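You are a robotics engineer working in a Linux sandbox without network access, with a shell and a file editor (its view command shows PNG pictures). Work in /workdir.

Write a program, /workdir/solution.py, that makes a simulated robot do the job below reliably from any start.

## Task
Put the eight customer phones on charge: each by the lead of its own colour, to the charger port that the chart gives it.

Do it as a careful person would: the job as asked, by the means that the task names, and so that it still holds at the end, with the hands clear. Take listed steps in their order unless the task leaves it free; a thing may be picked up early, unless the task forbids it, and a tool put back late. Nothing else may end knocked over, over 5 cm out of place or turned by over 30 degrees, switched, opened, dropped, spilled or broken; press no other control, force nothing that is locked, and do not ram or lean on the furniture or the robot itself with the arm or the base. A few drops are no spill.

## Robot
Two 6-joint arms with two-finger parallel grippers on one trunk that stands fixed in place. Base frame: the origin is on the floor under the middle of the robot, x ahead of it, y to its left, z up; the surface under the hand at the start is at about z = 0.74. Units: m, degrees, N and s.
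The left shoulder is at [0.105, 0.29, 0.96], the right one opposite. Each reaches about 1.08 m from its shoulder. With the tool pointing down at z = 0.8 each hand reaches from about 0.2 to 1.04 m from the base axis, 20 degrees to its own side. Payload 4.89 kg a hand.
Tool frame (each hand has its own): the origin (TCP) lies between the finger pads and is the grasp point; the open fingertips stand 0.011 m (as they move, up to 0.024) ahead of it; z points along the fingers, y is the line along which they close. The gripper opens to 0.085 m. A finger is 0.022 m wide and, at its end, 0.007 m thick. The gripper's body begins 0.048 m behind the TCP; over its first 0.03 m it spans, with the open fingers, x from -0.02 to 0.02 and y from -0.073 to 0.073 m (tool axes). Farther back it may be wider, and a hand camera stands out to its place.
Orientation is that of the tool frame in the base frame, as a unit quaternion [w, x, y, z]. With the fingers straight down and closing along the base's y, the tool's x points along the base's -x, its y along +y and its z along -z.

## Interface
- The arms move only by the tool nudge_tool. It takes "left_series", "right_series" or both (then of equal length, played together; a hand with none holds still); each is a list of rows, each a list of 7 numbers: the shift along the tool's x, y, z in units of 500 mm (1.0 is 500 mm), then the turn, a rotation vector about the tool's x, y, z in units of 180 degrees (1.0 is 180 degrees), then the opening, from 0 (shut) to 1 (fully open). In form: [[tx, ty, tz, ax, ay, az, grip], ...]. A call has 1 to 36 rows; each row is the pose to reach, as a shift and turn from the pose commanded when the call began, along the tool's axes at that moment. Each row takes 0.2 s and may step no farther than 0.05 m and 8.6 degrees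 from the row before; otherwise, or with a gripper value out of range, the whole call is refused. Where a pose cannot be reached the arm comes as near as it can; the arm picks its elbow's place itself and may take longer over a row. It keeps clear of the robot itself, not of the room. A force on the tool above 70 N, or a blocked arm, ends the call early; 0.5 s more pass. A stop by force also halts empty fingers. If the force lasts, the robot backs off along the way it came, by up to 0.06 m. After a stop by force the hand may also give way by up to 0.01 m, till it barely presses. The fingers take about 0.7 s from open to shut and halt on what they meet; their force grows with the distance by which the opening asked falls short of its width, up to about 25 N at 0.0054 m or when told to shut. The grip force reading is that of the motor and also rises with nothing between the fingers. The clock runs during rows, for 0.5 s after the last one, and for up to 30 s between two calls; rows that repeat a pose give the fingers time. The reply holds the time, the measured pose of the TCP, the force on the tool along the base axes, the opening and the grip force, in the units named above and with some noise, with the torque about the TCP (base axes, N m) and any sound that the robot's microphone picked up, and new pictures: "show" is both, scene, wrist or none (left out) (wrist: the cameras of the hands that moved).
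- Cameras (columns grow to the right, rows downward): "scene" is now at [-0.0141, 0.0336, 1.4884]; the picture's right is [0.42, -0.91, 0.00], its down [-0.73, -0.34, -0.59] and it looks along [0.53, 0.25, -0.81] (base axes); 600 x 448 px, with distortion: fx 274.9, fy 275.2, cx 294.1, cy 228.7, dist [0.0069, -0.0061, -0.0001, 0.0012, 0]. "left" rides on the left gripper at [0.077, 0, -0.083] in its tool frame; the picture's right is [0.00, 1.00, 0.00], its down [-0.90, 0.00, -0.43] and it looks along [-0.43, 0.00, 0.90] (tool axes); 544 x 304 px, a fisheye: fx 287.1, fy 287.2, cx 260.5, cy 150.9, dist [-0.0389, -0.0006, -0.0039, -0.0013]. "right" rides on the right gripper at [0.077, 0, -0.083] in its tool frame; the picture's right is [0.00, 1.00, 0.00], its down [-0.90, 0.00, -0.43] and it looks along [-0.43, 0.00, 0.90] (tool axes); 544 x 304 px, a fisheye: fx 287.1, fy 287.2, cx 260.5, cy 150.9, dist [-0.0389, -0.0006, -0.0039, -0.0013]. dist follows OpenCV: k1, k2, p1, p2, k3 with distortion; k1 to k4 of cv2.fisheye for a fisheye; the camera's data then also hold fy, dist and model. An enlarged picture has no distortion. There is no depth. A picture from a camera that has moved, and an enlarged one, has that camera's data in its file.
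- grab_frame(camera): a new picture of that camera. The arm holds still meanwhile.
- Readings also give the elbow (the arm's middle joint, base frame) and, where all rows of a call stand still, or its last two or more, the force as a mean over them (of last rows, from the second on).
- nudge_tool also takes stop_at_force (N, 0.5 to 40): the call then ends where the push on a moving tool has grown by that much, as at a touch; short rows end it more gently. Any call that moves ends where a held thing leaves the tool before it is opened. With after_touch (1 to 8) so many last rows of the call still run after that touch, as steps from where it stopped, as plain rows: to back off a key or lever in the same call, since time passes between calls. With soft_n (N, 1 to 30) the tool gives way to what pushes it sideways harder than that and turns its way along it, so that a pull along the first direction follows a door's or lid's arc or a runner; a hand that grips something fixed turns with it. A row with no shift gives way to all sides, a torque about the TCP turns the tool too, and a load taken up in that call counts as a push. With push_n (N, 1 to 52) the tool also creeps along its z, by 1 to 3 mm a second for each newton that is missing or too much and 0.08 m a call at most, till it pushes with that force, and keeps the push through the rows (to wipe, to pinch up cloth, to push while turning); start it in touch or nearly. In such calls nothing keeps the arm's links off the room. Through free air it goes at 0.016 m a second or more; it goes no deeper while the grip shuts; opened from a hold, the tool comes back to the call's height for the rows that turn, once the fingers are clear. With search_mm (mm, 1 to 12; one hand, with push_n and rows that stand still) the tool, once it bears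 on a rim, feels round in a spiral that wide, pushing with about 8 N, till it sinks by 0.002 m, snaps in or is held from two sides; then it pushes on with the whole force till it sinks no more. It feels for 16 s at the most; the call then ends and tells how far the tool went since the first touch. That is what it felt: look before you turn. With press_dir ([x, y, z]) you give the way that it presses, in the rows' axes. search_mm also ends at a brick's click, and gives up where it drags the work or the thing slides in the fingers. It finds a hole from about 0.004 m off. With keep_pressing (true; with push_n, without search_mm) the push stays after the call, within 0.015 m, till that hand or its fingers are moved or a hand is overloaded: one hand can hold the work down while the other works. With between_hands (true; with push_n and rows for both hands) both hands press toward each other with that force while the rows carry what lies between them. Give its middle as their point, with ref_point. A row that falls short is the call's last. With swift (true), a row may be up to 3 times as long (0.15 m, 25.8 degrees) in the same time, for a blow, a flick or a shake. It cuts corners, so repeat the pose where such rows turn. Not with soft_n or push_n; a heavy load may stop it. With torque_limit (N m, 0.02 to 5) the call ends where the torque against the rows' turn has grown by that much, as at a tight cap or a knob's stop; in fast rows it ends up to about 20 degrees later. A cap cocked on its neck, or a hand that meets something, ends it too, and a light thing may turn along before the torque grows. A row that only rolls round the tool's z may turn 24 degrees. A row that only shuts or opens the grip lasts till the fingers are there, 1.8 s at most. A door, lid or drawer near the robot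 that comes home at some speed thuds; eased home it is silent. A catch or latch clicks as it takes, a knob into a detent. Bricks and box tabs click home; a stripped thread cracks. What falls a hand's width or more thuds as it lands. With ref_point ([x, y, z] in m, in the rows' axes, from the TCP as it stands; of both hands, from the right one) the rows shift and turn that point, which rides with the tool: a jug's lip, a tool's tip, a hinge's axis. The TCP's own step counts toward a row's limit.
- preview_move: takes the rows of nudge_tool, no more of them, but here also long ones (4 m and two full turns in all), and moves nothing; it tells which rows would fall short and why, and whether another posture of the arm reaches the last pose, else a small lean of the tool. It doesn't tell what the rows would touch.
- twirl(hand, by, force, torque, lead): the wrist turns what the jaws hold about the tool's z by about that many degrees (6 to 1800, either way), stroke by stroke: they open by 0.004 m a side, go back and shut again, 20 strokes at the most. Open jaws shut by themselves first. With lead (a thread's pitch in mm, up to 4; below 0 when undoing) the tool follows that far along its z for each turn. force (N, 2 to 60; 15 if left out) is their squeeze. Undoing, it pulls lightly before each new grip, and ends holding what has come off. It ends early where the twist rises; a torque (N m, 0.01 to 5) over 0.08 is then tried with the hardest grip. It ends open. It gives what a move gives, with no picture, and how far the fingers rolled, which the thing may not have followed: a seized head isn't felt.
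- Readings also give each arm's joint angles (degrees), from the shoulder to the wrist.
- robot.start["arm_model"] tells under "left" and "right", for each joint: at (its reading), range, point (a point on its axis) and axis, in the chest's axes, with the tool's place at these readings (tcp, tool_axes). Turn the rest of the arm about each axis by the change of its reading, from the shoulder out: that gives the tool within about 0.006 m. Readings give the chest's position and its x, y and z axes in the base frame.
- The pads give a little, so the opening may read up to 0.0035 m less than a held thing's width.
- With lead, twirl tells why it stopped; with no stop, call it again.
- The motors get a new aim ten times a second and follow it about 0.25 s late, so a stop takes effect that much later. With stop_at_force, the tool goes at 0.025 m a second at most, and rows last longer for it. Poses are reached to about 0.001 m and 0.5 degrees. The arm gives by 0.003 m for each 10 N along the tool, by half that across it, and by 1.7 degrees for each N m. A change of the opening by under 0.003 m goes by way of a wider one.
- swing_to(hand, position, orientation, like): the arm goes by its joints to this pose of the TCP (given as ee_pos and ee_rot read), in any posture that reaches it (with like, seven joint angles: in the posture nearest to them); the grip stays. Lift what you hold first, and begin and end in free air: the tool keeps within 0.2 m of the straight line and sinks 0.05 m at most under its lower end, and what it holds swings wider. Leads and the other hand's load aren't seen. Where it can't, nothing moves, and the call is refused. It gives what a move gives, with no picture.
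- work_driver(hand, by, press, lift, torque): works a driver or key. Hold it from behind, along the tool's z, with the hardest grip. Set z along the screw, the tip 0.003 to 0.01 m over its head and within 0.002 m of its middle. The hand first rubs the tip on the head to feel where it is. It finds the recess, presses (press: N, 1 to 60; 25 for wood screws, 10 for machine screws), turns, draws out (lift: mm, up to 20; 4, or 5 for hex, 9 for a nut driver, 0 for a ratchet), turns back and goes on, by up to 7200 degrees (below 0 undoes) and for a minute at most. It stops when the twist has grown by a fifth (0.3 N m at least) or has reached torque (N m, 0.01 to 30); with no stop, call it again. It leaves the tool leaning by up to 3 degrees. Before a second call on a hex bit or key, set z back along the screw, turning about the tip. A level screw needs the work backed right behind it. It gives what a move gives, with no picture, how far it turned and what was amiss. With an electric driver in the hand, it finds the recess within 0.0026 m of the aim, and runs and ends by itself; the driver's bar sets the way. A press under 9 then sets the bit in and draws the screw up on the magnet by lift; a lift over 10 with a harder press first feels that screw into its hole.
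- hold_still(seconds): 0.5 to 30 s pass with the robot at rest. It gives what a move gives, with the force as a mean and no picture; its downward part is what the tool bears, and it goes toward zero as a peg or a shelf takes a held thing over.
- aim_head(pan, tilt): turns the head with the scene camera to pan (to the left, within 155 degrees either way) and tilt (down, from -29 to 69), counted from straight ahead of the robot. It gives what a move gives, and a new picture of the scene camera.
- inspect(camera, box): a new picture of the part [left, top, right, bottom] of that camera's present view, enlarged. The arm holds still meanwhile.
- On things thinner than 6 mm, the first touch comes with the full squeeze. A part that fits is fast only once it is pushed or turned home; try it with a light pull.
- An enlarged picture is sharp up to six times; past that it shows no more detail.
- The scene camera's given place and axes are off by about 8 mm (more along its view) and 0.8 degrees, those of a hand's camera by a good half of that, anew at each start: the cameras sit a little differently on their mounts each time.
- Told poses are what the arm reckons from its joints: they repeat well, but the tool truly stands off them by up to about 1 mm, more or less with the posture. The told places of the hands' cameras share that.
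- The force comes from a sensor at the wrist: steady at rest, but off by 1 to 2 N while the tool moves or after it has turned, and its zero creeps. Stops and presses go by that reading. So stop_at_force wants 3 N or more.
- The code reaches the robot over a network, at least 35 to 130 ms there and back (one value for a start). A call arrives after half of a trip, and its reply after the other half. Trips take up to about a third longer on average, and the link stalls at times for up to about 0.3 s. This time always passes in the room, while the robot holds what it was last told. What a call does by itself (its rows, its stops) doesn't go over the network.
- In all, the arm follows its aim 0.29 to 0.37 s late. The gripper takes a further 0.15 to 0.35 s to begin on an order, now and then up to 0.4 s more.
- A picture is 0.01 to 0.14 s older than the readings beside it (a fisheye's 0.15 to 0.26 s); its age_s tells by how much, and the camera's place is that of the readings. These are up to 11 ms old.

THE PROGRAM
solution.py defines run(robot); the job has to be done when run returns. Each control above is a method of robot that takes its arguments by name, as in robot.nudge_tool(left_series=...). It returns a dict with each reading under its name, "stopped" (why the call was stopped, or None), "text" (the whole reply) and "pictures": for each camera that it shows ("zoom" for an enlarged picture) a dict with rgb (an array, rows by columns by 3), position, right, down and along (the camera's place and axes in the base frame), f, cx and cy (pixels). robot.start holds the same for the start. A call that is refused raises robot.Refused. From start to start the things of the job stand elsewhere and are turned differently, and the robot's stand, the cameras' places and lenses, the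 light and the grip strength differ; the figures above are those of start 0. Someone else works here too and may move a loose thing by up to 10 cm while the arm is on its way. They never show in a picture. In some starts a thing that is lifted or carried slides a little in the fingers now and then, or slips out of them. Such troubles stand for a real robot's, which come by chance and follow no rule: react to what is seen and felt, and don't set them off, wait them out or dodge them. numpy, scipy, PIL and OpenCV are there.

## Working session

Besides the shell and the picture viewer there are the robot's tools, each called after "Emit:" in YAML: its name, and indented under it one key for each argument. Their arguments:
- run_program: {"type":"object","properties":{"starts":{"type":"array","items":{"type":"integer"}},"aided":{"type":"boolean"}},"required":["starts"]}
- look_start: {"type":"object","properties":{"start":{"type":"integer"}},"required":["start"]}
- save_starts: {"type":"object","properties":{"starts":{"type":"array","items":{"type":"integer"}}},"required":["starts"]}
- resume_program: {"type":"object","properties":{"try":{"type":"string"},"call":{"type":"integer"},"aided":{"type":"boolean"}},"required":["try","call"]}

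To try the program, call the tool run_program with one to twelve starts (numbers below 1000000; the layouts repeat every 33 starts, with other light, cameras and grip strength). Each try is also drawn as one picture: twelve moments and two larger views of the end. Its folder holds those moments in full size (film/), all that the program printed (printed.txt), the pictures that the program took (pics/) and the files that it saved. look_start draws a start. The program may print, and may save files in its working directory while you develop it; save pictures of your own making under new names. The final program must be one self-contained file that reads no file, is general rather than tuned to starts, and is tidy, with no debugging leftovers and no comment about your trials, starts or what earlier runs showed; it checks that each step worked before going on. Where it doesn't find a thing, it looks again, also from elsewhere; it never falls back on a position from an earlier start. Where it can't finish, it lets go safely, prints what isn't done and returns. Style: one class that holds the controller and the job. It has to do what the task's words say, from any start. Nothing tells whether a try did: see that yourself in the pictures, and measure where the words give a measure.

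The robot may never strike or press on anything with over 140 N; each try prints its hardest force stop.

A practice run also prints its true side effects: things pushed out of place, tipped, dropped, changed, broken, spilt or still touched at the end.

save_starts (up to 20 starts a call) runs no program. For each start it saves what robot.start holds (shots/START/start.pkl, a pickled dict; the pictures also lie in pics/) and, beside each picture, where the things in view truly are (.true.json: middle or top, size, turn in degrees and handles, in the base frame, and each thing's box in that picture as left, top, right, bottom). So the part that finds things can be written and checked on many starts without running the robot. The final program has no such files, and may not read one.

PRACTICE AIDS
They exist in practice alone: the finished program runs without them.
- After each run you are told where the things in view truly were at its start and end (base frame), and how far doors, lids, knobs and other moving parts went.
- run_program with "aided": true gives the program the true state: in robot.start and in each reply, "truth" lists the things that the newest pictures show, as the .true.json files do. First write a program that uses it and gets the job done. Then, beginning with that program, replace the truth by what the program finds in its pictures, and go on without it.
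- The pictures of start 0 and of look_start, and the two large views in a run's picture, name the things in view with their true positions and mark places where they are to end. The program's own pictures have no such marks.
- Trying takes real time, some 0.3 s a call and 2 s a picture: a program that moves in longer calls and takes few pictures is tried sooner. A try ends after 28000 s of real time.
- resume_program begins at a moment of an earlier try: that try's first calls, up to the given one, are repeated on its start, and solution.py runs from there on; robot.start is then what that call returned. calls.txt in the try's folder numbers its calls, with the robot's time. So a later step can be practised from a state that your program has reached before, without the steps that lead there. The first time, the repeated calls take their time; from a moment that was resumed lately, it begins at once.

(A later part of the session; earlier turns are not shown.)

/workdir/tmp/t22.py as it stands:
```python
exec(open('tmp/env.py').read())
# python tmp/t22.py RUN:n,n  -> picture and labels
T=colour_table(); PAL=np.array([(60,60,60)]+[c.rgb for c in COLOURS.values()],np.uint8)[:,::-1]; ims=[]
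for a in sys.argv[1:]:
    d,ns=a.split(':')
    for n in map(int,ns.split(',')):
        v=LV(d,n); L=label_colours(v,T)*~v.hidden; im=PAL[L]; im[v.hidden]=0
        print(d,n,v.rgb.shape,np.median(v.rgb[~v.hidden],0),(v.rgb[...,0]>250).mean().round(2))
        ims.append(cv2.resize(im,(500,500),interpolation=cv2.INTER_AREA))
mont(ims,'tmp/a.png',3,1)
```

```bash
cd /workdir && sed -n 1,480p src/e_main.py
```

```text
class PhoneCharger:
    """The robot's controller and the job. Poses are in the station's frame unless named told."""

    def __init__(self, robot):
        self.robot, self.reading = robot, robot.start
        self.lenses = dict(robot.start["pictures"])
        self.random = np.random.default_rng(0)
        self.table = colour_table()
        self.aim = {hand: self.told(hand) for hand in HANDS}
        self.opening = dict.fromkeys(HANDS, FULL_OPENING)
        self.mount = {camera: np.eye(4) for camera in (*HANDS, "scene")}
        self.station = dict(self.mount)
        self.hand, self.calibrated, self.held = "left", [], None
        self.ends, self.surveys, self.riders, self.pops = [], [], set(), 0
        self.attempt, self.failed = np.eye(4), []
        self.troubles = RuntimeError, ValueError, cv2.error, robot.Refused

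    # ------------------------------------------------------------ moving

    def call(self, control, **arguments):
        """Uses a control of the robot, and listens for plugs that come out."""
        reply = getattr(self.robot, control)(**arguments)
        self.pops += "pop" in re.findall(r"\w+", reply["text"])
        return reply

    def told(self, hand):
        w, x, y, z = self.reading[hand + "_ee_rot"]
        return pose(self.reading[hand + "_ee_pos"], Rotation.from_quat([x, y, z, w]).as_matrix())

    def tool(self, hand=None):
        hand = hand or self.hand
        return np.linalg.inv(self.station[hand]) @ self.told(hand)

    def joints(self, hand, frames):
        return inverse(hand, self.station[hand] @ frames)

    def width(self):
        return self.reading[self.hand + "_gripper_width"]

    def force(self):
        return np.array(self.reading[self.hand + "_wrist_force"])

    def play(self, frames, opening=None, **options):
        """Takes the working hand through these poses, one a row. Tells why it stopped, if it did."""
        hand = self.hand
        if opening is not None:
            self.opening[hand] = opening
        frames = self.station[hand] @ np.array(frames)
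        for part in np.array_split(frames, -(-len(frames) // 36)):
            steps = np.linalg.inv(self.aim[hand]) @ part
            rows = np.c_[steps[:, :3, 3] / 0.5,
                         Rotation.from_matrix(steps[:, :3, :3]).as_rotvec() / np.pi,
                         np.full(len(part), self.opening[hand] / FULL_OPENING)]
            self.reading = self.call("nudge_tool", **{hand + "_series": rows.tolist()}, **options)
            told = self.told(hand)
            distance, angle = apart(part[-1], told)
            followed = distance < 0.8 * MM and angle < 0.6 or "stop_at_force" in options
            self.aim[hand] = part[-1] if followed and not self.reading["stopped"] else told
            if self.reading["stopped"]:
                return self.reading["stopped"]
        return None

    def glide(self, *goals, step=0.03, opening=None, **options):
        """A short move along straight lines."""
        frames = [np.linalg.inv(self.station[self.hand]) @ self.aim[self.hand]]
        for goal in goals:
            distance, angle = apart(frames[-1], goal)
            count = int(np.ceil(max(distance / step, angle / 6, 1)))
            share, start = np.arange(1, count + 1)[:, None] / count, frames[-1]
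            turn = Rotation.from_matrix(start[:3, :3].T @ goal[:3, :3]).as_rotvec()
            frames += list(start @ twist(share * np.append(into(start, goal[:3, 3]), turn)))
        return self.play(frames[1:], opening, **options)

    def set_fingers(self, opening):
        self.play([np.linalg.inv(self.station[self.hand]) @ self.aim[self.hand]], opening)

    def phones(self):
        kinds = [COLOURS[end.colour] for end in self.ends if end.name == "phone"]
        return [box_at(slot, kind.half, 0.006, 0, kind.height)
                for slot, kind in zip(SLOTS, kinds or [COLOURS["blue"]] * 8)]

    def seated_plugs(self):
        """Boxes round the seated plugs and round the stiff first stretches of their cables."""
        boxes = []
        for end in (end for end in self.ends if end.seated):
            shape, stiff = end.shape, SLEEVE.length + (0.005 if end.name == "phone" else 0.012)
            halves = abs(end.seats[0, :2, 1:3]) @ [shape.width, shape.thick] / 2
            boxes += [box_at(end.socket, *halves, 0, shape.length),
                      box_at(end.socket, SLEEVE.narrow, SLEEVE.narrow, 0, shape.length + stiff)]
        return boxes

    def loops(self, sway=0.0):
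        """Boxes in which the cables of finished leads arch; they tend to sway to the left."""
        return [(-0.01 - sway / 5, 0.12 + sway / 2.5, min(end.socket[1], end.other.socket[1]) - sway / 10,
                 max(end.socket[1], end.other.socket[1]) + sway, 0.0, 0.215 + sway / 2)
                for end in self.ends if end.seated and end.name == "phone"]

    def room(self, hand, frames, opening, shy=False):
        """For tool poses: the room to spare (negative: it collides), and how deep in the loops.

        A shy hand keeps its fingers and camera out of the loops altogether. Each degree past a
        joint's limit counts as 2 mm.
        """
        joints = self.joints(hand, frames)
        excess = np.degrees(np.maximum(JOINT_LOW - joints, joints - JOINT_HIGH).max(-1))
        within = excess < 10
        room, tangle = np.full(within.shape, -1.0), np.zeros(within.shape)
        if not within.any():
            return room, tangle
        station, balls, other = self.station[hand], tool_balls(opening), HANDS[hand == "left"]
        tool = carried(frames[within], balls[:, :3])
        arm, arm_radii = arm_balls(hand, joints[within])
        arm = into(station, arm)
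        moving = np.concatenate([tool[:, 20:], arm[:, :18]], 1)
        radii = np.append(balls[20:, 3] + 2 * MM, arm_radii[:18] + 0.01)
        rest = self.told(other) if hand == self.hand else pose(PARKED[other], FINGERS_DOWN)
        others, other_radii = arm_balls(other, inverse(other, rest))
        others = into(station, np.vstack([others, out_of(rest, balls[20:, :3])]))
        boxes = [DESK, *WALLS, *FURNITURE, *self.phones(), *self.seated_plugs()]
        hooks = balls[:, 2] > -0.12
        room[within] = np.min([
            (box_distance(tool[:, hooks], shy * self.loops()) - balls[hooks, 3]).min(1),
            np.where(excess[within] > 0, -2 * MM * excess[within], 1),
            (box_distance(tool[:, :20], boxes[1:]) - balls[:20, 3]).min(1),
            tool[:, :20, 2].min(1), (box_distance(moving, boxes) - radii).min(1),
            (box_distance(out_of(station, moving), TRUNK) - radii).min(1),
            ball_distance(moving, radii + 0.02, others, np.append(other_radii, balls[20:, 3])),
            ball_distance(moving[:, :-10], radii[:-10], arm[:, 18:], arm_radii[18:]),
            ball_distance(tool, balls[:, 3] + 0.01, arm[:, 8:15], arm_radii[8:15])], 0)
        tangle[within] = np.maximum(balls[:, 3] - box_distance(tool, self.loops(0.05)), 0).max(1)
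        return room, tangle

    def effort(self, hand, frames, start=None):
        """How far the joints are from the start, in radians."""
        start = self.tool(hand) if start is None else start
        return np.nan_to_num(np.linalg.norm(
            self.joints(hand, frames) - self.joints(hand, start), axis=-1), nan=99)

    def leg(self, start, goal):
        """Poses along a straight line, turning as they would if the joints ran evenly."""
        ends = self.joints(self.hand, np.array([start, goal]))
        count = int(max(apart(start, goal)[0] / 0.011, np.linalg.norm(ends[1] - ends[0]) / 0.03)) + 2
        turns = self.station[self.hand][:3, :3].T @ forward(
            self.hand, np.linspace(*ends, count))[:, :3, :3]
        return pose(np.linspace(start[:3, 3], goal[:3, 3], count), turns)[1:]

    def route(self, start, stops, goal, opening):
        """The cost and poses of a free way by these places; the tool leans there as it must."""
        hand, places = self.hand, [start[:3, 3]]
        for stop in (*stops, goal[:3, 3]):
            pieces = int(np.linalg.norm(stop - places[-1]) / 0.15) + 1 if stops else 1
            places += list(np.linspace(places[-1], stop, pieces + 1)[1:])
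        direct = self.leg(start, goal)[:, :3, :3]
        bearing, lean = grid(range(0, 360, 45), (20, 40, 65)).T
        leans = np.vstack([[np.eye(3)], turned(bearing, lean) @ turned(-bearing)])
        turns = (leans[:, None] @ direct[np.linspace(0, len(direct) - 1, 6).astype(int)])
        layers = [start[None], *(pose(p, turns.reshape(-1, 3, 3)) for p in places[1:-1]), goal[None]]
        joints = [np.nan_to_num(self.joints(hand, layer)) for layer in layers]
        tolls = []
        for k in range(1, len(layers)):
            room, tangle = self.room(hand, layers[k], opening)
            barred = (room < 0) & (k < len(layers) - 1)
            tolls.append(np.where(barred, np.inf, 150 * np.maximum(0.03 - room, 0) + 100 * tangle)
                         + ((joints[k - 1][:, None] - joints[k]) ** 2).sum(-1)
                         / (np.linalg.norm(places[k] - places[k - 1]) + 0.1))
        least = np.full(len(tolls), -MM)
        least[-1] += np.clip(self.room(hand, goal[None], opening)[0][0], -3 * MM, 0)
        least[0] = min(least[0], self.room(hand, start[None], opening)[0][0] - MM)
        for _ in range(8):
            total, before = np.zeros(1), []
            for toll in tolls:
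                before.append((total[:, None] + toll).argmin(0))
                total = (total[:, None] + toll).min(0)
            if np.isinf(total[0]):
                break
            picks = [0]
            for links in reversed(before):
                picks.insert(0, links[picks[0]])
            legs = [self.leg(layers[k][picks[k]], layers[k + 1][picks[k + 1]])
                    for k in range(len(tolls))]
            rooms = [self.room(hand, leg, opening) for leg in legs]
            blocked = [k for k, (room, _) in enumerate(rooms) if room.min() < least[k]]
            if not blocked:
                room, tangle = np.hstack(rooms)
                return len(room) + 300 * (np.maximum(0.012 - room, 0) + tangle).sum(), legs
            for k in blocked:
                near = [np.linalg.norm(joints[j] - joints[j][picks[j]], axis=1) < 0.45
                        for j in (k, k + 1)]
                tolls[k][np.ix_(*near)] = np.inf
        return np.inf, None

    def travel(self, goal, ways=None, opening=None, step=0.047, ranked=False):
        """Moves the working hand by the best of the given ways, or else over what is in its way.

        Of ranked ways it takes the first that is free.
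        """
        start = self.tool()
        if ways is None:
            ways = [[]] + [[np.append(frame[:2, 3], height) for frame in (start, goal)
                            if frame[2, 3] < height] for height in (0.12, 0.3, 0.42)]
            ways.append([(start[:3, 3] + goal[:3, 3]) / 2])
        wide = opening or self.width()
        cost, legs = np.inf, None
        for stops in ways:
            if legs is None or not ranked and cost > 1.5 * len(self.leg(start, goal)) + 15:
                cost, legs = min((cost, legs), self.route(start, stops, goal, wide), key=lambda r: r[0])
        if legs is None:
            raise RuntimeError("no free way for the arm")
        rows, last = [start], start
        for leg in legs:
            for frame in leg:
                distance, angle = apart(rows[-1], frame)
                if distance > step or angle > 7.8:
                    rows.append(last)
                last = frame
            rows.append(last)
        stopped = self.play([*rows[1:], goal], opening)
        if stopped or apart(self.tool(), goal)[0] > 0.012:
            raise RuntimeError(f"the arm did not arrive ({stopped or 'it fell short'})")

    def park(self):
        rest = np.linalg.inv(self.station[self.hand]) @ pose(PARKED[self.hand], FINGERS_DOWN)
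        if apart(self.tool(), rest)[0] > 0.02:
            self.travel(rest)

    def use(self, hand):
        """Makes this the working hand, with the other one parked."""
        if hand != self.hand:
            self.park()
            self.hand = hand

    # ------------------------------------------------------------ looking

    def look(self, point, radius, camera=None):
        """An enlarged picture of the surroundings of a point."""
        camera = camera or self.hand
        lens, station = self.lenses[camera], self.station[camera]
        eye = view_of(lens).told
        if camera in HANDS:
            eye = self.told(camera) @ pose(HAND_CAMERA, HAND_CAMERA_AXES)
        ray = into(eye @ self.mount[camera], out_of(station, point))
        size = np.array(lens["rgb"].shape[1::-1])
        half = int(np.clip(lens["f"] * np.arctan(radius / np.linalg.norm(ray)), 45, size[1] / 2))
        corner = np.clip(lens_pixel(lens, ray), half, size - half).astype(int) - half
        reply = self.call("inspect", camera=camera, box=np.append(corner, corner + 2 * half).tolist())
        view = view_of(reply["pictures"]["zoom"])
        view.frame = np.linalg.inv(station) @ view.told @ self.mount[camera]
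        return view

    def look_at_desk(self, point, radius):
        """A picture in which the leads' colours are labelled."""
        view = self.look(point, radius)
        solids = [box_corners(box) for box in FURNITURE + self.phones() + self.seated_plugs()]
        solids += [out_of(self.tool(), grid([-0.012, 0.012], [side * self.width() / 2, side * (
            self.width() / 2 + 0.009)], [-0.04, finger_reach(self.width())])) for side in (-1, 1)]
        view.hidden = hidden_pixels(view, solids) | beyond_desk(view)
        view.colours = label_colours(view, self.table)
        view.labels = view.colours * ~view.hidden
        return view

    def viewpoint(self, hand, point, sights, distance, field, then=None):
        """The cost and tool pose of the handiest view of a point along one of these lines."""
        count = 4000
        yaw, bearing = self.random.uniform(-180, 180, (2, count))
        rots = (turned(bearing, 65 * self.random.random(count)) @ turned(yaw) @ FINGERS_DOWN)
        for k, near in enumerate((self.tool(hand), self.tool(hand) if then is None else then)):
            rots[k::6] = near[:3, :3] @ Rotation.from_rotvec(
                self.random.normal(0, 0.12, rots[k::6, 0].shape)).as_matrix()
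        sights = sights[self.random.integers(len(sights), size=count)]
        rays = (sights[:, None] @ rots)[:, 0]
        seen = (abs(rays[:, 0] + 0.3) < field[0]) & (abs(rays[:, 1]) < field[1]) & (rays[:, 2] > 0)
        frames = pose(point - distance * sights - rots @ HAND_CAMERA, rots)[seen]
        room, tangle = self.room(hand, frames, FULL_OPENING, shy=True)
        cost = self.effort(hand, frames) + 40 * tangle + np.where(room < 0.008, np.inf, 0)
        if then is not None:
            cost += 1.2 * self.effort(hand, frames, then)
        return cost.min(), frames[cost.argmin()]

    def sights(self, least, most, bearing=(-180, 180)):
        """Random lines of sight that slant from the vertical by so many degrees."""
        return turned(self.random.uniform(*bearing, 200), -self.random.uniform(least, most, 200)) @ -UP

    def survey(self, spot, radius=0.17):
        """Pictures a part of the desk from above and remembers it."""
        options = []
        for hand, slant in product(self.calibrated, (8, 20, 35)):
            cost, frame = self.viewpoint(hand, spot, self.sights(0, slant), 0.4, (0.05, 0.2))
            options.append((cost + slant / 8 + 8 * (hand != self.hand), hand, frame))
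        cost, hand, frame = min(options, key=lambda option: option[0])
        if np.isinf(cost):
            return None
        self.use(hand)
        self.travel(frame, opening=FULL_OPENING)
        view = self.look_at_desk(spot, radius)
        view.spot = spot
        self.surveys = [view] + [old for old in self.surveys if np.linalg.norm(old.spot - spot) > 0.04]
        return view

    def clutter(self, points, label, surveys=None):
        """For points on the desk: 1 where another lead was last seen, 0 where it was bare."""
        clutter, unseen = np.full(points.shape[:-1], 0.15), np.ones(points.shape[:-1], bool)
        loose = [end.label for end in self.ends if not end.seated and end.label != label]
        for view in surveys or self.surveys:
            pixels = project(view, points * [1, 1, 0])
            shown = unseen & (sample((~view.hidden).astype(np.float32), pixels) > 0.5)
            taken = cv2.morphologyEx(np.isin(view.labels, loose).astype(np.float32),
                                     cv2.MORPH_OPEN, np.ones((2, 2)))
            clutter[shown] = sample(cv2.dilate(taken, np.ones((19, 19))), pixels)[shown]
            unseen &= ~shown
        clutter[box_distance(points, FURNITURE + WALLS) < 0.005] = 2.0
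        return clutter + np.maximum(DESK[0] + 0.05 - points[..., 0], 0) / 0.01

    def find_station(self):
        """Places the station roughly with the head's camera, turning the head if need be."""
        for head in (None, (20, 48), (0, 45), (35, 50)):
            if head:
                self.aim_head(*head)
            station, likeness = find_station(view_of(self.lenses["scene"]))
            if likeness > 0.72:
                self.station = dict.fromkeys(self.station, station)
                return
        raise RuntimeError("the charging station is not in sight")

    def aim_head(self, pan, tilt):
        self.reading = self.call("aim_head", pan=float(pan), tilt=float(tilt))
        self.lenses["scene"] = self.reading["pictures"]["scene"]

    def calibrate(self):
        """Fixes the station and the camera's mount for the working hand, by the charger's lamps."""
        hand, sightings = self.hand, []
        side = 1 if hand == "left" else -1
        wide = [(0, 0.36, 0.17, (0, 15), (-180, 180)), (0, 0.42, 0.2, (10, 30), (-60, 60))]
        close = [(0.06, 0.16, 0.05, (48, 58), (-15, 15)), (0.05, 0.19, 0.06, (35, 45), (50, 75)),
                 (0.06, 0.21, 0.06, (0, 15), (-180, 180)), (0.02, 0.19, 0.06, (30, 45), (-70, -30))]
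        for k, (along, distance, radius, slant, bearing) in enumerate(2 * wide + 2 * close):
            if (k < 4) == bool(sightings):
                continue
            point = LAMPS.mean(0) + [0, side * along, 0]
            cost, frame = self.viewpoint(hand, point, self.sights(*slant, bearing), distance,
                                         (0.06, 0.2))
            if np.isinf(cost):
                continue
            self.travel(frame, opening=FULL_OPENING)
            view, station = self.look(point, radius), self.station[hand]
            view.frame = station @ view.frame
            pixels = find_lamps(view, station[2, 3] + LAMPS[0, 2])
            if not sightings:
                station = match_lamp_row(view, pixels, station)
            if station is None or len(match_lamps(view, pixels, station)[0]) < 2:
                continue
            sightings.append((view, *match_lamps(view, pixels, station)))
            self.station[hand], self.mount[hand], miss = adjust(sightings, station)
            if len(sightings) > 4 and miss < 0.3:
                self.calibrated.append(hand)
                for camera in self.station.keys() - self.calibrated:
                    self.station[camera] = self.station[hand]
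                return
        raise RuntimeError("the charger's lamps were not made out")

    def read_colours(self, points, radius):
        """The colours of the chart's icons or of the phones, seen from the head."""
        for turn in (0, 12, -12):
            ray = out_of(self.station["scene"], points.mean(0)) - self.lenses["scene"]["position"]
            if turn or unit(ray) @ self.lenses["scene"]["along"] < 0.9:
                self.aim_head(np.degrees(np.arctan2(ray[1], ray[0])) + turn,
                              np.degrees(np.arcsin(-unit(ray)[2])))
            names, mismatch = name_colours(self.look(points.mean(0), radius, "scene"), points, 0.025)
            if mismatch < 0.45:
                return names
        raise RuntimeError("the colours of the chart or the phones were not made out")

    def read_job(self):
        """Lists both ends of each lead with their sockets, from the left phone to the right."""
        self.ends, chart = [], self.read_colours(ICONS, 0.2)
        for slot, colour in zip(SLOTS, self.read_colours(SLOTS + [-0.028, 0, 0.12], 0.17)):
            kind, label = COLOURS[colour], list(COLOURS).index(colour) + 1
            pair = [Record(colour=colour, label=label, name=name, socket=socket, seated=None,
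                           shape=Record(**vars(PLUGS[plug]), pale=colour == "white"), near=None,
                           laid=None, bearings=[],
                           seats=pose(socket, turned(np.array(yaws), 90)))
                    for name, plug, socket, yaws in (
                        ("charger", "usb", PORTS[chart.index(colour)], (0, 180)),
                        ("phone", kind.plug, slot + kind.height * UP,
                         (90, 270) if kind.plug == "flat" else range(0, 360, 15)))]
            pair[0].other, pair[1].other = pair[1], pair[0]
            self.ends += pair

    def sightings_of(self, end, views):
        """The two likeliest poses of this plug or, if that is loose too, of the lead's other one."""
        found = []
        for view in views:
            spotted = {e.name: [] if e.seated else spot_plugs(view, e.label, e.shape, self.random)
                       for e in (end, end.other)}
            for which in (end, end.other):
                for likeness, plug in spotted[which.name]:
                    doubtful = any(
                        rival > likeness + (0.08 if which.name == "phone" else -0.08)
                        and apart(plug, other)[0] < 0.012 for rival, other in spotted[which.other.name])
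                    if likeness > 0.72:
                        found.append((likeness - 0.3 * doubtful - 0.15 * (which is not end), which, plug))
        return [sighting[1:] for sighting in sorted(found, key=lambda sighting: -sighting[0])[:2]]

    def search(self, end):
        """Yields new pictures of where the lead may lie; with the places it covers, if it is central."""
        near, old = end.near, [view.spot for view in self.surveys]
        trace = max((trace_lead(view, end.label) for view in self.surveys), key=len, default=[])
        if near is None and len(trace):
            near = trace.mean(0)
        likely = end.socket * [1, 2, 0] if near is None else near * [1, 1, 0]
        spots = sorted(SEARCH_SPOTS, key=lambda spot: np.linalg.norm(spot - likely) + 0.3 * any(
            near is None and np.allclose(spot, seen) for seen in old))
        for spot in spots if near is None else [likely, *spots]:
            if end.other.seated and np.linalg.norm((spot - end.other.socket)[:2]) > 0.3:
                continue
            for _ in range(2):
                view = self.survey(spot)
                if view is None:
                    break
                trace = [] if end.other.seated else trace_lead(view, end.label)
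                middle = np.mean(trace, 0) * [1, 1, 0] if len(trace) else spot
                central, spot = np.linalg.norm(middle - spot) < 0.05, middle
                yield view, trace if central else []
                if central:
                    break

    # ------------------------------------------------------------ taking plugs up

    def approach(self, end, held):
        """For each way round: the tool's pose over the socket and with the plug home."""
        home = end.seats @ np.linalg.inv(held)[..., None, :, :]
        back, height = (0.012, 0.19 - end.socket[2]) if end.name == "phone" else (0.025, 0.03)
        return shifted(home, back * unit(home[..., :3, 2] * [-1, -1, 0]) + height * UP), home

    def seat_costs(self, hand, end, held, width):
        """What it costs to plug in with such a hold, for each way round."""
        before, home = self.approach(end, held)
        room, tangle = self.room(hand, np.array([before, home, backed_off(home)]), width + 0.006)
        lean = unit(home[..., :3, 2] * [1, 1, 0])
        awkward = 4 * (1 - lean[..., 0]) if end.name == "charger" else 2 * (1 - lean[..., 1])
        lack = np.maximum(-room.min(0) / MM, 0)
        return np.where(lack > 5, np.inf, 8 * lack + awkward + 20 * tangle.mean(0))

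    def choose_grip(self, end, plug, views=(), swivels=(0, 15, 30, 40, 50, 60)):
        """The best grip on a lying plug; direct if it can be plugged in with that grip."""
        best = None
        for swivel in sorted({*swivels, *(-swivel for swivel in swivels)}, key=abs):
            if best and best.cost < 8 + abs(swivel) / 10:
                break
            grips = grips_of(end.shape, plug, swivel)
            tools, holds = np.array([(grip.tool, squeezed(end.shape, grip.held))
                                     for grip in grips]).swapaxes(0, 1)
            width = max(grip.width for grip in grips)
            for hand in self.calibrated:
                room, tangle = self.room(hand, np.array([tools, hovering(tools)]), width + 0.014, True)
                plugging = np.full(len(grips), np.inf)
                if not swivel and (end.name == "charger" or end.other.seated):
                    plugging = self.seat_costs(hand, end, holds, width).min(1)
                costs = (np.minimum(plugging, 7) + 0.5 * self.effort(hand, tools)
                         + 30 * tangle.max(0) + 2.5 * (hand != self.hand) + tightness(room.min(0))
                         + sum(4 * nearness(tools, failed) for failed in self.failed))
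                for grip, cost, direct in zip(grips, costs, plugging < 7):
                    cost += (grip.flaw + abs(grip.slope - (40 if direct else 85)) / 25
                             + 1.5 * (direct and grip.side < 0))
                    if cost < (best.cost if best else np.inf):
                        crowd, gap = finger_gap(views, grip)
                        if not best or cost + 40 * crowd < best.cost:
                            best = Record(**vars(grip), cost=cost + 40 * crowd, crowd=crowd, end=end,
                                          opening=grip.width + 2 * gap, hand=hand, direct=direct)
        return best

    def line_up(self, end, plug):
        """Measures a plug from close by and ends hovering at it. Gives the grip, or None."""
        views, grip = [], self.choose_grip(end, plug)
        for _ in range(4):
            if grip is None:
                return None
            if grip.hand != self.hand:
                views = []
            self.use(grip.hand)
            self.attempt = grip.tool
```

```bash
cd /workdir && sed -n 481,960p src/e_main.py
```

```text
            hover, middle = hovering(grip.tool), out_of(plug, [-end.shape.length / 2, 0, 0])
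            if not views:
                across = np.cross(middle - out_of(hover, HAND_CAMERA), plug[:3, 0])
                sights = self.sights(5, 42)
                sights = sights[np.argsort(-abs(sights @ across))]
                for count, distance in ((60, 0.2), (100, 0.28)):
                    cost, frame = self.viewpoint(self.hand, middle, sights[:count], distance,
                                                 (0.17, 0.55), hover)
                    if np.isfinite(cost):
                        self.travel(frame, opening=grip.width + 0.024)
                        views.append(self.look_at_desk(middle, 0.04))
                        break
            self.travel(hover, opening=grip.width + 0.014)
            views.append(self.look_at_desk(middle, grip.width / 2 + 0.026))
            plug, share = measure_plug(views[-3:], end.label, end.shape, plug, self.random)
            if share < 0.55 or share < 0.8 and not end.other.seated and share < measure_plug(
                    views[-3:], end.label, end.other.shape, plug, self.random)[1]:
                return None
            grip = self.choose_grip(end, plug, views[-3:])
            if grip and grip.hand == self.hand:
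                distance, angle = apart(hovering(grip.tool), hover)
                if distance < 0.02 and angle < 20:
                    return grip if grip.crowd < 0.12 else None
        return None

    def line_up_on_cable(self, end, view, trace):
        """Hovers at a free stretch of the lead's cable, which may be double. Gives the grip, or None."""
        cable = Record(name="cable", colour=end.colour, label=end.label, shape=CABLE, other=end)
        options = []
        for rank, stretch in enumerate(straight_stretches(trace, self.random)):
            grip = len(options) < 10 and self.choose_grip(cable, stretch, [view])
            if grip and grip.crowd < 0.2:
                options.append((grip.cost - 200 * grip.opening + rank / 10, grip))
        if not options:
            return None
        grip = min(options, key=lambda option: option[0])[1]
        grip.width += CABLE.width
        self.use(grip.hand)
        self.attempt = grip.tool
        self.travel(hovering(grip.tool), opening=grip.opening)
        return grip

    def rider_on(self, end, view, before):
        """A loose lead that has come along with this one, and so may be hooked on it."""
        own = trace_lead(view, end.label)
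        for other in self.ends[::2]:
            trace = trace_lead(view, other.label)
            if len(own) and len(trace) and not (other.seated or other.other.seated):
                gap = cKDTree(own).query(trace)[0].min()
                new = np.mean(self.clutter(trace, end.label, before) == 0) > 0.6
                if gap < 4 * MM if other.label in self.riders else gap < 0.06 and new:
                    self.riders.add(other.label)
                    other.near, other.laid = trace.mean(0), None
                    return other
        return None

    def find_grip(self, end):
        """Hovers at the plug, or else at the lead's other plug or its cable. None if it can't.

        A lead that is hooked on this one has to be taken away first.
        """
        earlier = self.sightings_of(end, self.surveys) if end.near is None else []
        if end.laid is not None:
            earlier, end.laid = [(end, end.laid)], None
        for which, plug in earlier:
            if grip := self.line_up(which, plug):
                return grip
        tried, before = [], self.surveys
        for view, trace in self.search(end):
            if end.other.seated and (rider := self.rider_on(end, view, before)):
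                return self.find_grip(rider)
            for which, plug in self.sightings_of(end, [view]):
                if all(which is not other or apart(plug, old)[0] > 0.01 for other, old in tried):
                    tried.append((which, plug))
                    if grip := self.line_up(which, plug):
                        return grip
            if len(trace) and (grip := self.line_up_on_cable(end, view, trace)):
                return grip
        return None

    def holding(self):
        shape = self.held.end.shape
        return (max(shape.thick - 2.5 * MM, 0.8 * MM) < self.width()
                < max(shape.width, self.held.width) + 1.8 * MM)

    def close_on(self, grip):
        self.held = grip
        self.set_fingers(0.0)
        if not self.holding():
            raise RuntimeError("the fingers did not close on it")

    def pick(self, grip):
        """Goes down from hovering and takes hold; for a cable, right down to the desk."""
        self.glide(shifted(grip.tool, 0.016 * UP), opening=grip.opening)
        before = self.force()
        self.glide(grip.tool, grip.tool, step=0.007)
        if (self.force()[2] - before[2] > (6 if grip.direct else 11)
                or apart(self.tool(), grip.tool)[0] > 4 * MM):
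            raise RuntimeError("the fingers did not get down beside it")
        if grip.end.name == "cable":
            self.glide(shifted(grip.tool, -5 * MM * UP), step=MM, stop_at_force=3)
        self.close_on(grip)
        grip.held = squeezed(grip.end.shape, grip.held, self.width())
        grip.direct = grip.direct and self.seat_costs(self.hand, grip.end, grip.held, grip.width).min() < 20

    def over_socket(self):
        """The tool's pose, moved up or down till the held plug's tip just clears the socket."""
        end, tool = self.held.end, self.tool()
        height = end.socket[2] + end.shape.tip[-1, 0] + 1.5 * MM
        return shifted(tool, (height - (tool @ self.held.held)[2, 3]) * UP)

    def draw_out(self):
        """Lifts the held plug out of its socket. A phone is leant so that its slot holds it back."""
        over = self.over_socket()
        if self.held.end.name == "phone":
            for start, way in ((self.tool(), LEFT), (over, -LEFT)):
                self.glide(start, shifted(start, 0.008 * way), step=0.0016, stop_at_force=5)
                leant = shifted(self.tool(), 1.5 * MM * way)
                self.glide(leant, shifted(leant, 0.013 * UP), step=0.003)
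        self.glide(shifted(over, 0.012 * UP), step=0.004)

    def unplug(self, end):
        """Draws a seated plug out with the grip that put it in."""
        grip = end.seated
        self.use(grip.hand)
        self.travel(backed_off(grip.tool), opening=grip.width + 0.006)
        self.glide(grip.tool, grip.tool, step=0.01)
        self.close_on(grip)
        self.draw_out()
        if not self.pops:
            self.glide(grip.tool, step=0.003, stop_at_force=10)
            raise RuntimeError(f"its plug did not come out of the {end.name}")
        self.pops, end.seated, grip.direct = 0, None, False
        self.glide(shifted(grip.tool, [-0.08, 0, 0.05] if end.name == "charger" else 0.06 * UP))

    # ------------------------------------------------------------ carrying and laying out

    def carry(self, stops, goal):
        """Brings the held plug by these places to the goal, lifting a loose lead clear first."""
        if self.tool()[2, 3] < 0.05:
            self.glide(hovering(self.tool()), step=0.02)
        here, loose = self.tool()[:3, 3], not self.held.end.other.seated
        ways = [stops, [here + 0.04 * UP, *stops], [stop + 0.02 * UP for stop in stops]]
        if loose:
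            ways, extra = [], 0.16 * (self.held.end.label in self.riders)
            for height, wide in product((0.42 + extra, 0.35 + extra, 0.27), (0.24, 0.19)):
                way = [(min(here[0], 0.24), here[1])]
                if here[0] > -0.04:
                    side = np.copysign(wide, here[1])
                    way += [(min(here[0], 0.2), side), (-0.1, side)]
                way = [np.append(place, height) for place in (*way, stops[0][:2])]
                ways.append([here - 0.05 * self.tool()[:3, 2], *way, *stops])
        self.travel(goal, ways, step=0.035, ranked=loose)
        if not self.holding():
            raise RuntimeError("it slipped out of the fingers")

    def overpass(self, end):
        """Places by which a lead's loose end rises to its socket, with the cable kept in front."""
        across = end.socket[1] - 0.012
        stops = [np.array([-0.11, (across + end.other.socket[1]) / 2, 0.2]),
                 np.array([-0.01, across, 0.25])]
        return stops if end.name == "phone" else stops[:1]

    def lying_places(self, count=2500):
        """Random ways to put the held plug down, the best first: costs, plug and tool poses.

        A plug that its cable rolls the awkward way lies flatter if the cable curves to the right.
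        """
        grip, end, draw = self.held, self.held.end, self.random.uniform
        shape, tied = end.shape, end.other.seated
        flat = grip.skew if shape.width == shape.thick else 180 * round(grip.skew / 180)
        places, yaw = draw((-0.25, -0.34, 0), (-0.08, 0.28, 0), (count, 3)), draw(0, 360, count)
        costs = np.zeros(count)
        if tied:
            bearing, curl = draw(125, 240, count), draw(-25, 15) - 55 * (20 < grip.skew - flat < 68)
            places = end.other.socket * [1, 1, 0] + (0.215 - abs(curl) / 2500) * turned(bearing)[:, :, 0]
            yaw = bearing + curl
            costs += 3 * (abs(bearing[:, None] - end.bearings) < 12).sum(1)
        bank = (grip.skew - flat) * self.random.choice([0, 0, 0.33, 0.67, 1], count)
        plugs = pose(places + breadth(shape, bank + 90)[:, None] / 2 * UP, turned(yaw, 0, flat + bank))
        tools = plugs @ np.linalg.inv(grip.held)
        lowest = carried(tools, finger_corners(grip.width + 0.01))[..., 2].min(1)
        tools = shifted(tools, np.maximum(1.2 * MM - lowest, 0)[:, None] * UP)
        if end.name == "cable":
            plugs = pose(places, turned(yaw + 90))
        strip = grid(np.linspace(-0.08 if tied else -0.33, 0.02, 16), (-0.02, 0, 0.02), [0])
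        cover = self.clutter(carried(plugs, strip), end.label).mean(1)
        room = self.room(self.hand, np.array([tools, hovering(tools)]), grip.width + 0.014, True)[0].min(0)
        costs += 20 * cover + self.effort(self.hand, tools) + abs(bank) / 12
        return [(costs[k], plugs[k], tools[k]) for k in np.argsort(costs) if room[k] > 0]

    def outcomes(self, plug):
        """Where the plug that is wanted next may come to rest, if the held one is put down so.

        A lead that is plugged in at its other end keeps its new bearing, but springs back in shape.
        """
        grip, end = self.held, self.held.end
        if not end.other.seated:
            return [plug if end.name == "charger" else plug @ pose([-0.32, 0, 0], turned(180))]
        foot, old = end.other.socket * [1, 1, 0], grip.tool @ grip.held
        bearing = bearing_of(plug[:3, 3] - foot)
        return [*(pose(foot, turned(bearing)) @ pose([0.185, 0, 5 * MM], turned([-25, 15], 0, grip.skew))),
                pose(foot, turned(bearing - bearing_of(old[:3, 3] - foot))) @ shifted(old, -foot)]

    def lay_out(self):
        """Puts the held lead down before the charger, where it can be gripped better."""
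        grip, end, tied = self.held, self.held.end, self.held.end.other.seated
        wanted = end if tied or end.name == "charger" else end.other
        if tied and not grip.direct:
            end.bearings.append(bearing_of((grip.tool @ grip.held)[:3, 3] - end.other.socket))
        options = []
        for cost, plug, tool in self.lying_places()[::15 if tied else 3][:40]:
            after = [self.choose_grip(wanted, lying, swivels=[0]) for lying in self.outcomes(plug)]
            options.append((cost + np.mean([next_grip.cost if next_grip else 20 for next_grip in after]),
                            plug, tool))
            if len(options) > 10 and min(option[0] for option in options) < cost + 2.5:
                break
        if not options:
            raise RuntimeError("there is no room to lay it out")
        _, plug, tool = min(options, key=lambda option: option[0])
        near, stops = (plug + 2 * self.outcomes(plug)[0])[:3, 3] / 3, [tool[:3, 3] + 0.03 * UP]
        if not tied:
            stops.insert(0, stops[0] + 0.3 * UP - 0.27 * plug[:3, 0])
        elif self.tool()[0, 3] > 0 and self.tool()[2, 3] > 0.1:
            stops = self.overpass(end)[::-1] + stops
        self.carry(stops, shifted(tool, 0.01 * UP))
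        self.glide(tool, step=0.005)
        self.release(0.014, hovering(tool))
        wanted.near, wanted.laid = near, plug if end.name == "charger" else None

    def release(self, gap, away):
        self.set_fingers(self.held.width + gap)
        self.held = None
        self.glide(away, step=0.02)

    def withdraw(self):
        """Backs the open hand away wrist first, so that no cable stays hooked over it."""
        swings = twist(self.random.normal(0, 0.35, (400, 6)) * np.repeat([0, 1], 3))
        frames = self.tool() @ swings @ pose([0, 0, -0.08])
        room, tangle = self.room(self.hand, frames, self.width())
        costs = self.effort(self.hand, frames) + 30 * tangle + tightness(room - 0.01)
        with suppress(*self.troubles):
            self.travel(frames[costs.argmin()], [[]] if np.isfinite(costs.min()) else [])

    # ------------------------------------------------------------ plugging in

    def landing(self, end):
        """The way from the port to a bare place where the loose end can be taken up again."""
        options, tied = [], Record(**{**vars(end.other), "other": Record(seated=True)})
        for bearing in range(140, 231, 10):
            plug = pose(end.socket * [1, 1, 0] + 5 * MM * UP, turned(bearing)) @ pose([0.2, 0, 0])
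            spots = out_of(plug, grid(np.linspace(-0.06, 0.05, 8), np.linspace(-0.04, 0.04, 5), [0]))
            grip = self.choose_grip(tied, plug, swivels=[0])
            options.append((10 * self.clutter(spots, end.label).mean() + abs(bearing - 190) / 40
                            + (grip.cost if grip else 20) / 3, bearing))
        return turned(min(options)[1])[:, 0]

    def check_hold(self):
        """Measures again how the plug sits in the fingers, and tells whether it was made out."""
        if not self.holding():
            raise RuntimeError("it slipped out of the fingers")
        tool, grip, shape = self.tool(), self.held, self.held.end.shape
        grip.held = squeezed(shape, grip.held, self.width())
        guess = tool @ grip.held
        view = self.look(out_of(guess, [-shape.length / 2, 0, 0]), 0.028)
        view.pads = Record(tool=tool, gap=self.width())
        rolled = shape.width > shape.thick and abs(grip.held[1, 2]) > 0.07
        across = 1 - 0.6 * abs(grip.held[1, 1:3])
        spread = np.array([1.5 * MM, *0.5 * MM * across, 0.12 if rolled else 0.04, *0.04 * across[::-1]])
        steps = np.diag([2.5 * MM, 2 * MM, 2 * MM, 0.2, 0.09, 0.09])[[3] * int(rolled) + [0, 1, 2, 4, 5]]
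        changes = [0 * spread] + [way * step for far in (1, 2) for step in steps for way in (far, -far)]
        best = 0.0
        for k, change in enumerate(changes):
            plug, share = fit_plug([view], shape, about_middle(guess, shape, change), spread)
            share -= 0.04 * change.any()
            if share > max(best, 0.7):
                grip.held = np.linalg.inv(tool) @ plug
            best = max(best, share)
            if best > 0.85 and k >= 2 * rolled:
                break
        return best > 0.6

    def best_seat(self):
        """The handiest way round for the held plug, and the tool's pose over the socket."""
        grip, end = self.held, self.held.end
        before, home = self.approach(end, grip.held)
        costs = (self.seat_costs(self.hand, end, grip.held, grip.width)
                 + 0.4 * self.effort(self.hand, home))
        if np.isinf(costs.min()) or into(grip.held, finger_corners(self.width()))[:, 0].max() > MM:
            raise RuntimeError("it has shifted in the fingers")
        return end.seats[costs.argmin()], before[costs.argmin()]

    def push_home(self, seat):
        """Feels for the socket with the held plug, pushes it in and tells whether it snapped.

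        A phone rocks with a tip that is dragged across it, so that way it is tapped first.
        """
        end, held = self.held.end, self.held.held
        tip, home = end.shape.tip[-1, 0], seat @ np.linalg.inv(held)
        above = shifted(home, (tip + 2.5 * MM) * UP)

        def depth():
            return tip + seat[2, 3] - (self.tool() @ held)[2, 3]

        def snapped():
            return "snap" in self.reading["text"] and depth() > MM

        def press(*way, force):
            self.glide(*way, shifted(way[-1], -(tip + 0.01) * UP), step=0.0016, stop_at_force=force)
            return snapped()

        def press_on():
            return depth() > (1 if end.name == "phone" else 2.5) * MM and press(self.tool(), force=27)

        self.glide(shifted(home, (tip - depth()) * UP), above, above, step=0.015)
        aim = shifted(above, (above - self.tool())[:3, 3] * [0.8, 0.8, 0]
                      + 0.5 * MM * unit(home[:3, 2] * [1, 1, 0]))
        for across in (0, 1.8 * MM, -1.8 * MM) if end.name == "phone" else [0]:
            start = shifted(aim, across * LEFT)
            if press(self.over_socket(), start, start, force=18 if end.name == "phone" else 8):
                return True
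            if not self.reading["stopped"]:
                break
            if press_on():
                return True
        else:
            start = shifted(aim, -1.5 * MM * UP)
            self.glide(self.over_socket(), aim, start, step=0.004)
            self.play([start] * 3, push_n=18, search_mm=4, press_dir=(-home[2, :3]).tolist())
            if snapped() or press_on():
                return True
        self.draw_out()
        return False

    def clear_socket(self, seat, before):
        """Brushes cables off the socket with the plug's tip, then looks whether a phone has moved."""
        end = self.held.end
        over = shifted(seat @ np.linalg.inv(self.held.held), (end.shape.tip[-1, 0] + 1.5 * MM) * UP)
        strokes = shifted(over, [(0.016, 0, 0), (-0.016, 0, 0)])
        strokes = strokes[self.room(self.hand, strokes, self.width())[0] > -2 * MM]
        self.glide(over, *strokes, over, step=0.005, stop_at_force=8)
        self.glide(before, before, step=0.015)
        if end.name == "phone":
            place = spot_socket(self.look(end.socket, 0.025), end.socket, end.shape)
            if place is not None:
                end.seats[:, :3, 3] = place

    def insert(self):
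        """Carries the held plug to its socket, plugs it in and lets go."""
        grip, end = self.held, self.held.end
        if end.other.seated:
            stops = self.overpass(end)
        else:
            outward, foot = self.landing(end), end.socket * [1, 1, 0]
            end.other.near = foot + 0.19 * outward
            stops = [foot + 0.28 * outward + 0.3 * UP, foot + 0.2 * outward + 0.165 * UP]
        self.carry(stops, self.best_seat()[1])
        for along in (0, 1.3 * MM, -1.3 * MM):
            if self.pops:
                raise RuntimeError("a plug was heard to come out")
            if not self.check_hold() and along:
                break
            seat, before = self.best_seat()
            if apart(before, self.tool())[1] > 20:
                self.travel(before, [[]])
            if self.push_home(shifted(seat, [along, 0, 0])):
                end.seated, grip.tool = grip, self.tool()
                self.release(0.007, backed_off(grip.tool))
                self.withdraw()
                return
            self.clear_socket(seat, before)
        raise RuntimeError("its plug did not go into the socket")

    # ------------------------------------------------------------ the job

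    def check_plugs(self):
        """Looks at the seated plugs from a few sides, and strikes off those that are not there."""
        for end in self.ends:
            end.seen = 0.0 if end.seated else 1.0
        views = 0
        for bearing in (35, -35, 55, -55, 20, -20):
            doubtful = [end for end in self.ends if end.seen < 0.75]
            if not doubtful or views > 2:
                break
            cost, frame = self.viewpoint(
                self.hand, np.mean([end.socket for end in doubtful], 0),
                self.sights(42, 58, (bearing - 8, bearing + 8)), 0.38, (0.1, 0.3))
            if np.isfinite(cost):
                self.travel(frame, opening=FULL_OPENING)
                view, views = None, views + 1
                for end in doubtful:
                    if view is None or not in_picture(view, project(view, end.socket), 80):
                        view = self.look_at_desk(end.socket - [0, 0.04, 0], 0.13)
                    end.seen = max(end.seen, standing_share(view, end))
        for end in sorted(self.ends, key=lambda end: end.seen):
            if views > 1 and end.seen < (0.75 if self.pops > 0 else 0.1):
                print(f"The {end.colour} lead has come out of the {end.name}.")
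                end.seated, end.near, self.pops = None, end.socket, self.pops - 1
        self.pops = 0

    def connect(self, pair):
        """Plugs one lead into the charger and then into its phone."""
        for _ in range(14):
            try:
                if self.pops:
                    self.check_plugs()
                end = next((end for end in pair if not end.seated), None)
                if end is None:
                    return
                if grip := self.find_grip(end):
                    self.pick(grip)
                elif end.other.seated:
                    self.unplug(end.other)
                else:
                    print(f"The {end.colour} lead was not found where it can be gripped.")
                    return
                if self.held.direct and self.held.end is end:
                    self.insert()
                else:
                    self.lay_out()
            except self.troubles as trouble:
                print(f"The {pair[0].colour} lead: {trouble}.")
                self.failed.append(self.attempt)
                for either in pair:
                    either.near = self.tool()[:3, 3]
                self.recover()

    def recover(self):
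        """Puts down what the fingers still hold and gets them clear."""
        for _ in range(3):
            if self.held and self.width() > 0.8 * MM and self.tool()[2, 3] > 0.04:
                if not getattr(self.held.end, "seated", None):
                    with suppress(*self.troubles):
                        self.lay_out()
        with suppress(*self.troubles):
            if self.held:
                self.release(0.008, hovering(self.tool()))
            elif self.tool()[2, 3] < 0.25:
                self.glide(hovering(self.tool()))

    def prepare(self):
        """Finds the station and reads the job. The left hand can do it alone if it must."""
        self.calibrated = []
        self.find_station()
        for self.hand in HANDS[::-1]:
            self.park()
        self.read_job()
        with suppress(*self.troubles):
            self.use("right")
            self.calibrate()
        self.use("left")
        self.calibrate()
        self.survey(SEARCH_SPOTS[2])

    def done(self):
        return self.ends and all(end.seated for end in self.ends) and not self.pops

    def run(self):
        for _ in range(4):
            try:
                if "left" not in self.calibrated:
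                    self.prepare()
                for end in self.ends[::2]:
                    self.connect((end, end.other))
                self.check_plugs()
                self.park()
            except self.troubles as trouble:
                print(f"Trouble: {trouble}.")
                self.recover()
                continue
            if self.done():
                print("All eight phones are on charge.")
                return
        undone = [f"the {end.colour} lead to the {end.name}" for end in self.ends if not end.seated]
        print("Not done:", ", ".join(undone) or ("the last check" if self.ends else "all leads"))


def run(robot):
    PhoneCharger(robot).run()
```

```bash
cd /workdir && python tmp/t22.py 017_start183:79,85,91,101 && cat src/d_grip.py
```

```text
017_start183 79 (544, 544, 3) [222. 167. 110.] 0.01
017_start183 85 (544, 544, 3) [203. 150.  97.] 0.0
017_start183 91 (544, 544, 3) [237. 177. 117.] 0.18
017_start183 101 (544, 544, 3) [205. 152.  99.] 0.0
# ---------------------------------------------------------------- grips

def finger_reach(opening):
    """How far the fingertips stand ahead of the TCP; they swing on links."""
    return FINGER_TIP - 0.057 + np.sqrt(0.057 ** 2 - (opening / 2 - 0.007) ** 2)


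def finger_corners(opening):
    reach = opening / 2 + FINGER_THICK
    return grid([-FINGER_HALF, FINGER_HALF], [-reach, reach], [FINGER_TIP])


def breadth(shape, roll):
    """How broad a plug's body is when rolled by so many degrees."""
    sin, cos = abs(np.sin(np.radians(roll))), abs(np.cos(np.radians(roll)))
    return shape.width * cos + shape.thick * sin - 2 * shape.round * np.minimum(sin, cos)


def skew_of(held):
    """The plug's roll between the pads: 0 where they pinch its narrow sides."""
    return np.degrees(np.arctan2(-held[1, 2], held[1, 1]))


def steady_skew(shape, skew):
    """The nearest roll at which the pads lie on two flats of the body rather than on corners."""
    if shape.width == shape.thick:
        return skew
    off = (skew - np.array([0, 43, -43, 90]) + 90) % 180 - 90
    return skew - min(off - np.clip(off, [-11, -7, -7, -11], [11, 7, 7, 11]), key=abs)


def squeezed(shape, held, width=None):
    """The hold, with the plug rolled onto the pair of flats that fits pads this far apart."""
    if shape.width == shape.thick:
        return held
    rests, slack = np.array([0, 48, -48, 90]), np.array([15, 5, 5, 2])
    off = (skew_of(held) - rests + 90) % 180 - 90
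    misfit = abs(breadth(shape, rests) - width) / MM if width else (0.05, 0, 0, 0)
    best = (misfit + abs(off) / 90).argmin()
    return held @ pose(rot=turned(roll=(np.clip(off, -slack, slack) - off)[best]))


def grips_of(shape, plug, swivel):
    """Ways to pinch a lying plug's body from its sides, as deeply as the desk allows.

    The slope is the tool's angle to the plug. A swivelled tool stands askew over the plug,
    which the closing fingers then turn; they ride over it unless they stand low beside its tip.
    """
    roll = np.degrees(np.arctan2(plug[2, 1], plug[2, 2]))
    steady, grips = steady_skew(shape, roll), []
    slopes = [slope for slope in SLOPES if not swivel or slope > 72 + abs(swivel) / 5]
    for skew, slope, side in product({roll} if swivel else {roll, steady}, slopes, (1, -1)):
        level = plug @ pose(rot=turned(roll=-skew))
        width, depth = breadth(shape, skew), breadth(shape, skew + 90)
        rot = turned(pitch=90 + slope) @ turned(180 if side > 0 else 0)
        sin, cos = np.sin(np.radians(slope)), abs(np.cos(np.radians(slope)))
        setback = shape.setback + np.clip(slope - 90, 0, 25) / 5 * MM
        end = [-setback - FINGER_HALF * sin, 0, FINGER_HALF * cos - depth / 2 - 2 * MM]
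        own = pose(end - FINGER_TIP * rot[:, 2], rot)
        lift = max(0.6 * MM - out_of(level @ own, finger_corners(width + 0.008))[:, 2].min(), 0)
        tool, middle = level @ shifted(own, lift * UP), out_of(plug, [-shape.length / 2, 0, 0])
        grips.append(Record(
            tool=pose(middle, turned(swivel)) @ shifted(tool, -middle),
            held=np.linalg.inv(tool) @ plug, slope=slope, side=side, skew=skew, swivel=swivel,
            width=width + 0.026 * abs(np.sin(np.radians(swivel))),
            flaw=max(lift / MM - 2.6, 0) + abs(skew - steady) / 4 + abs(swivel) / 10))
    return grips


def hovering(tool):
    """The pose from which a grip is looked over and approached."""
    return shifted(tool, 0.018 * UP) @ pose([0, 0, -0.032])


def backed_off(tool):
    """The pose in which the open fingers are clear of a seated plug."""
    return tool @ pose([0, 0, -0.04])


def tightness(room):
    """The cost of a pose that eats into the safety margin."""
    return np.where(room < -2 * MM, np.inf, np.maximum(1 - room / MM, 0))


def nearness(frames, frame):
    """1 for the same pose, fading over some 15 degrees or 3 cm."""
    return np.exp(-((frames - frame) ** 2 @ [8, 8, 8, 1000]).sum(-1))


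def finger_gap(views, grip):
    """The share of the fingers' way that other things cover, and the gap a side that is best."""
    bare = [((view.labels == 0) & ~view.hidden).astype(np.float32) for view in views]
    options = []
    for gap in (7 * MM, 4 * MM, 2.2 * MM):
        across = grip.width / 2 + np.arange(1.6 * MM, gap + FINGER_THICK + MM, MM)
        spots = out_of(grip.tool, grid(np.linspace(-FINGER_HALF, FINGER_HALF, 12),
                                       [*across, *-across], FINGER_TIP - np.arange(4) * 2 * MM))
        spots = spots[spots[:, 2] < spots[:, 2].min() + 4 * MM] * [1, 1, 0] + 2 * MM * UP
        free = [sample(image, project(view, spots)) for view, image in zip(views, bare)]
        options.append((np.mean(np.max(free or [1], 0) < 0.5), gap))
    return min(options, key=lambda option: option[0] - option[1])
```

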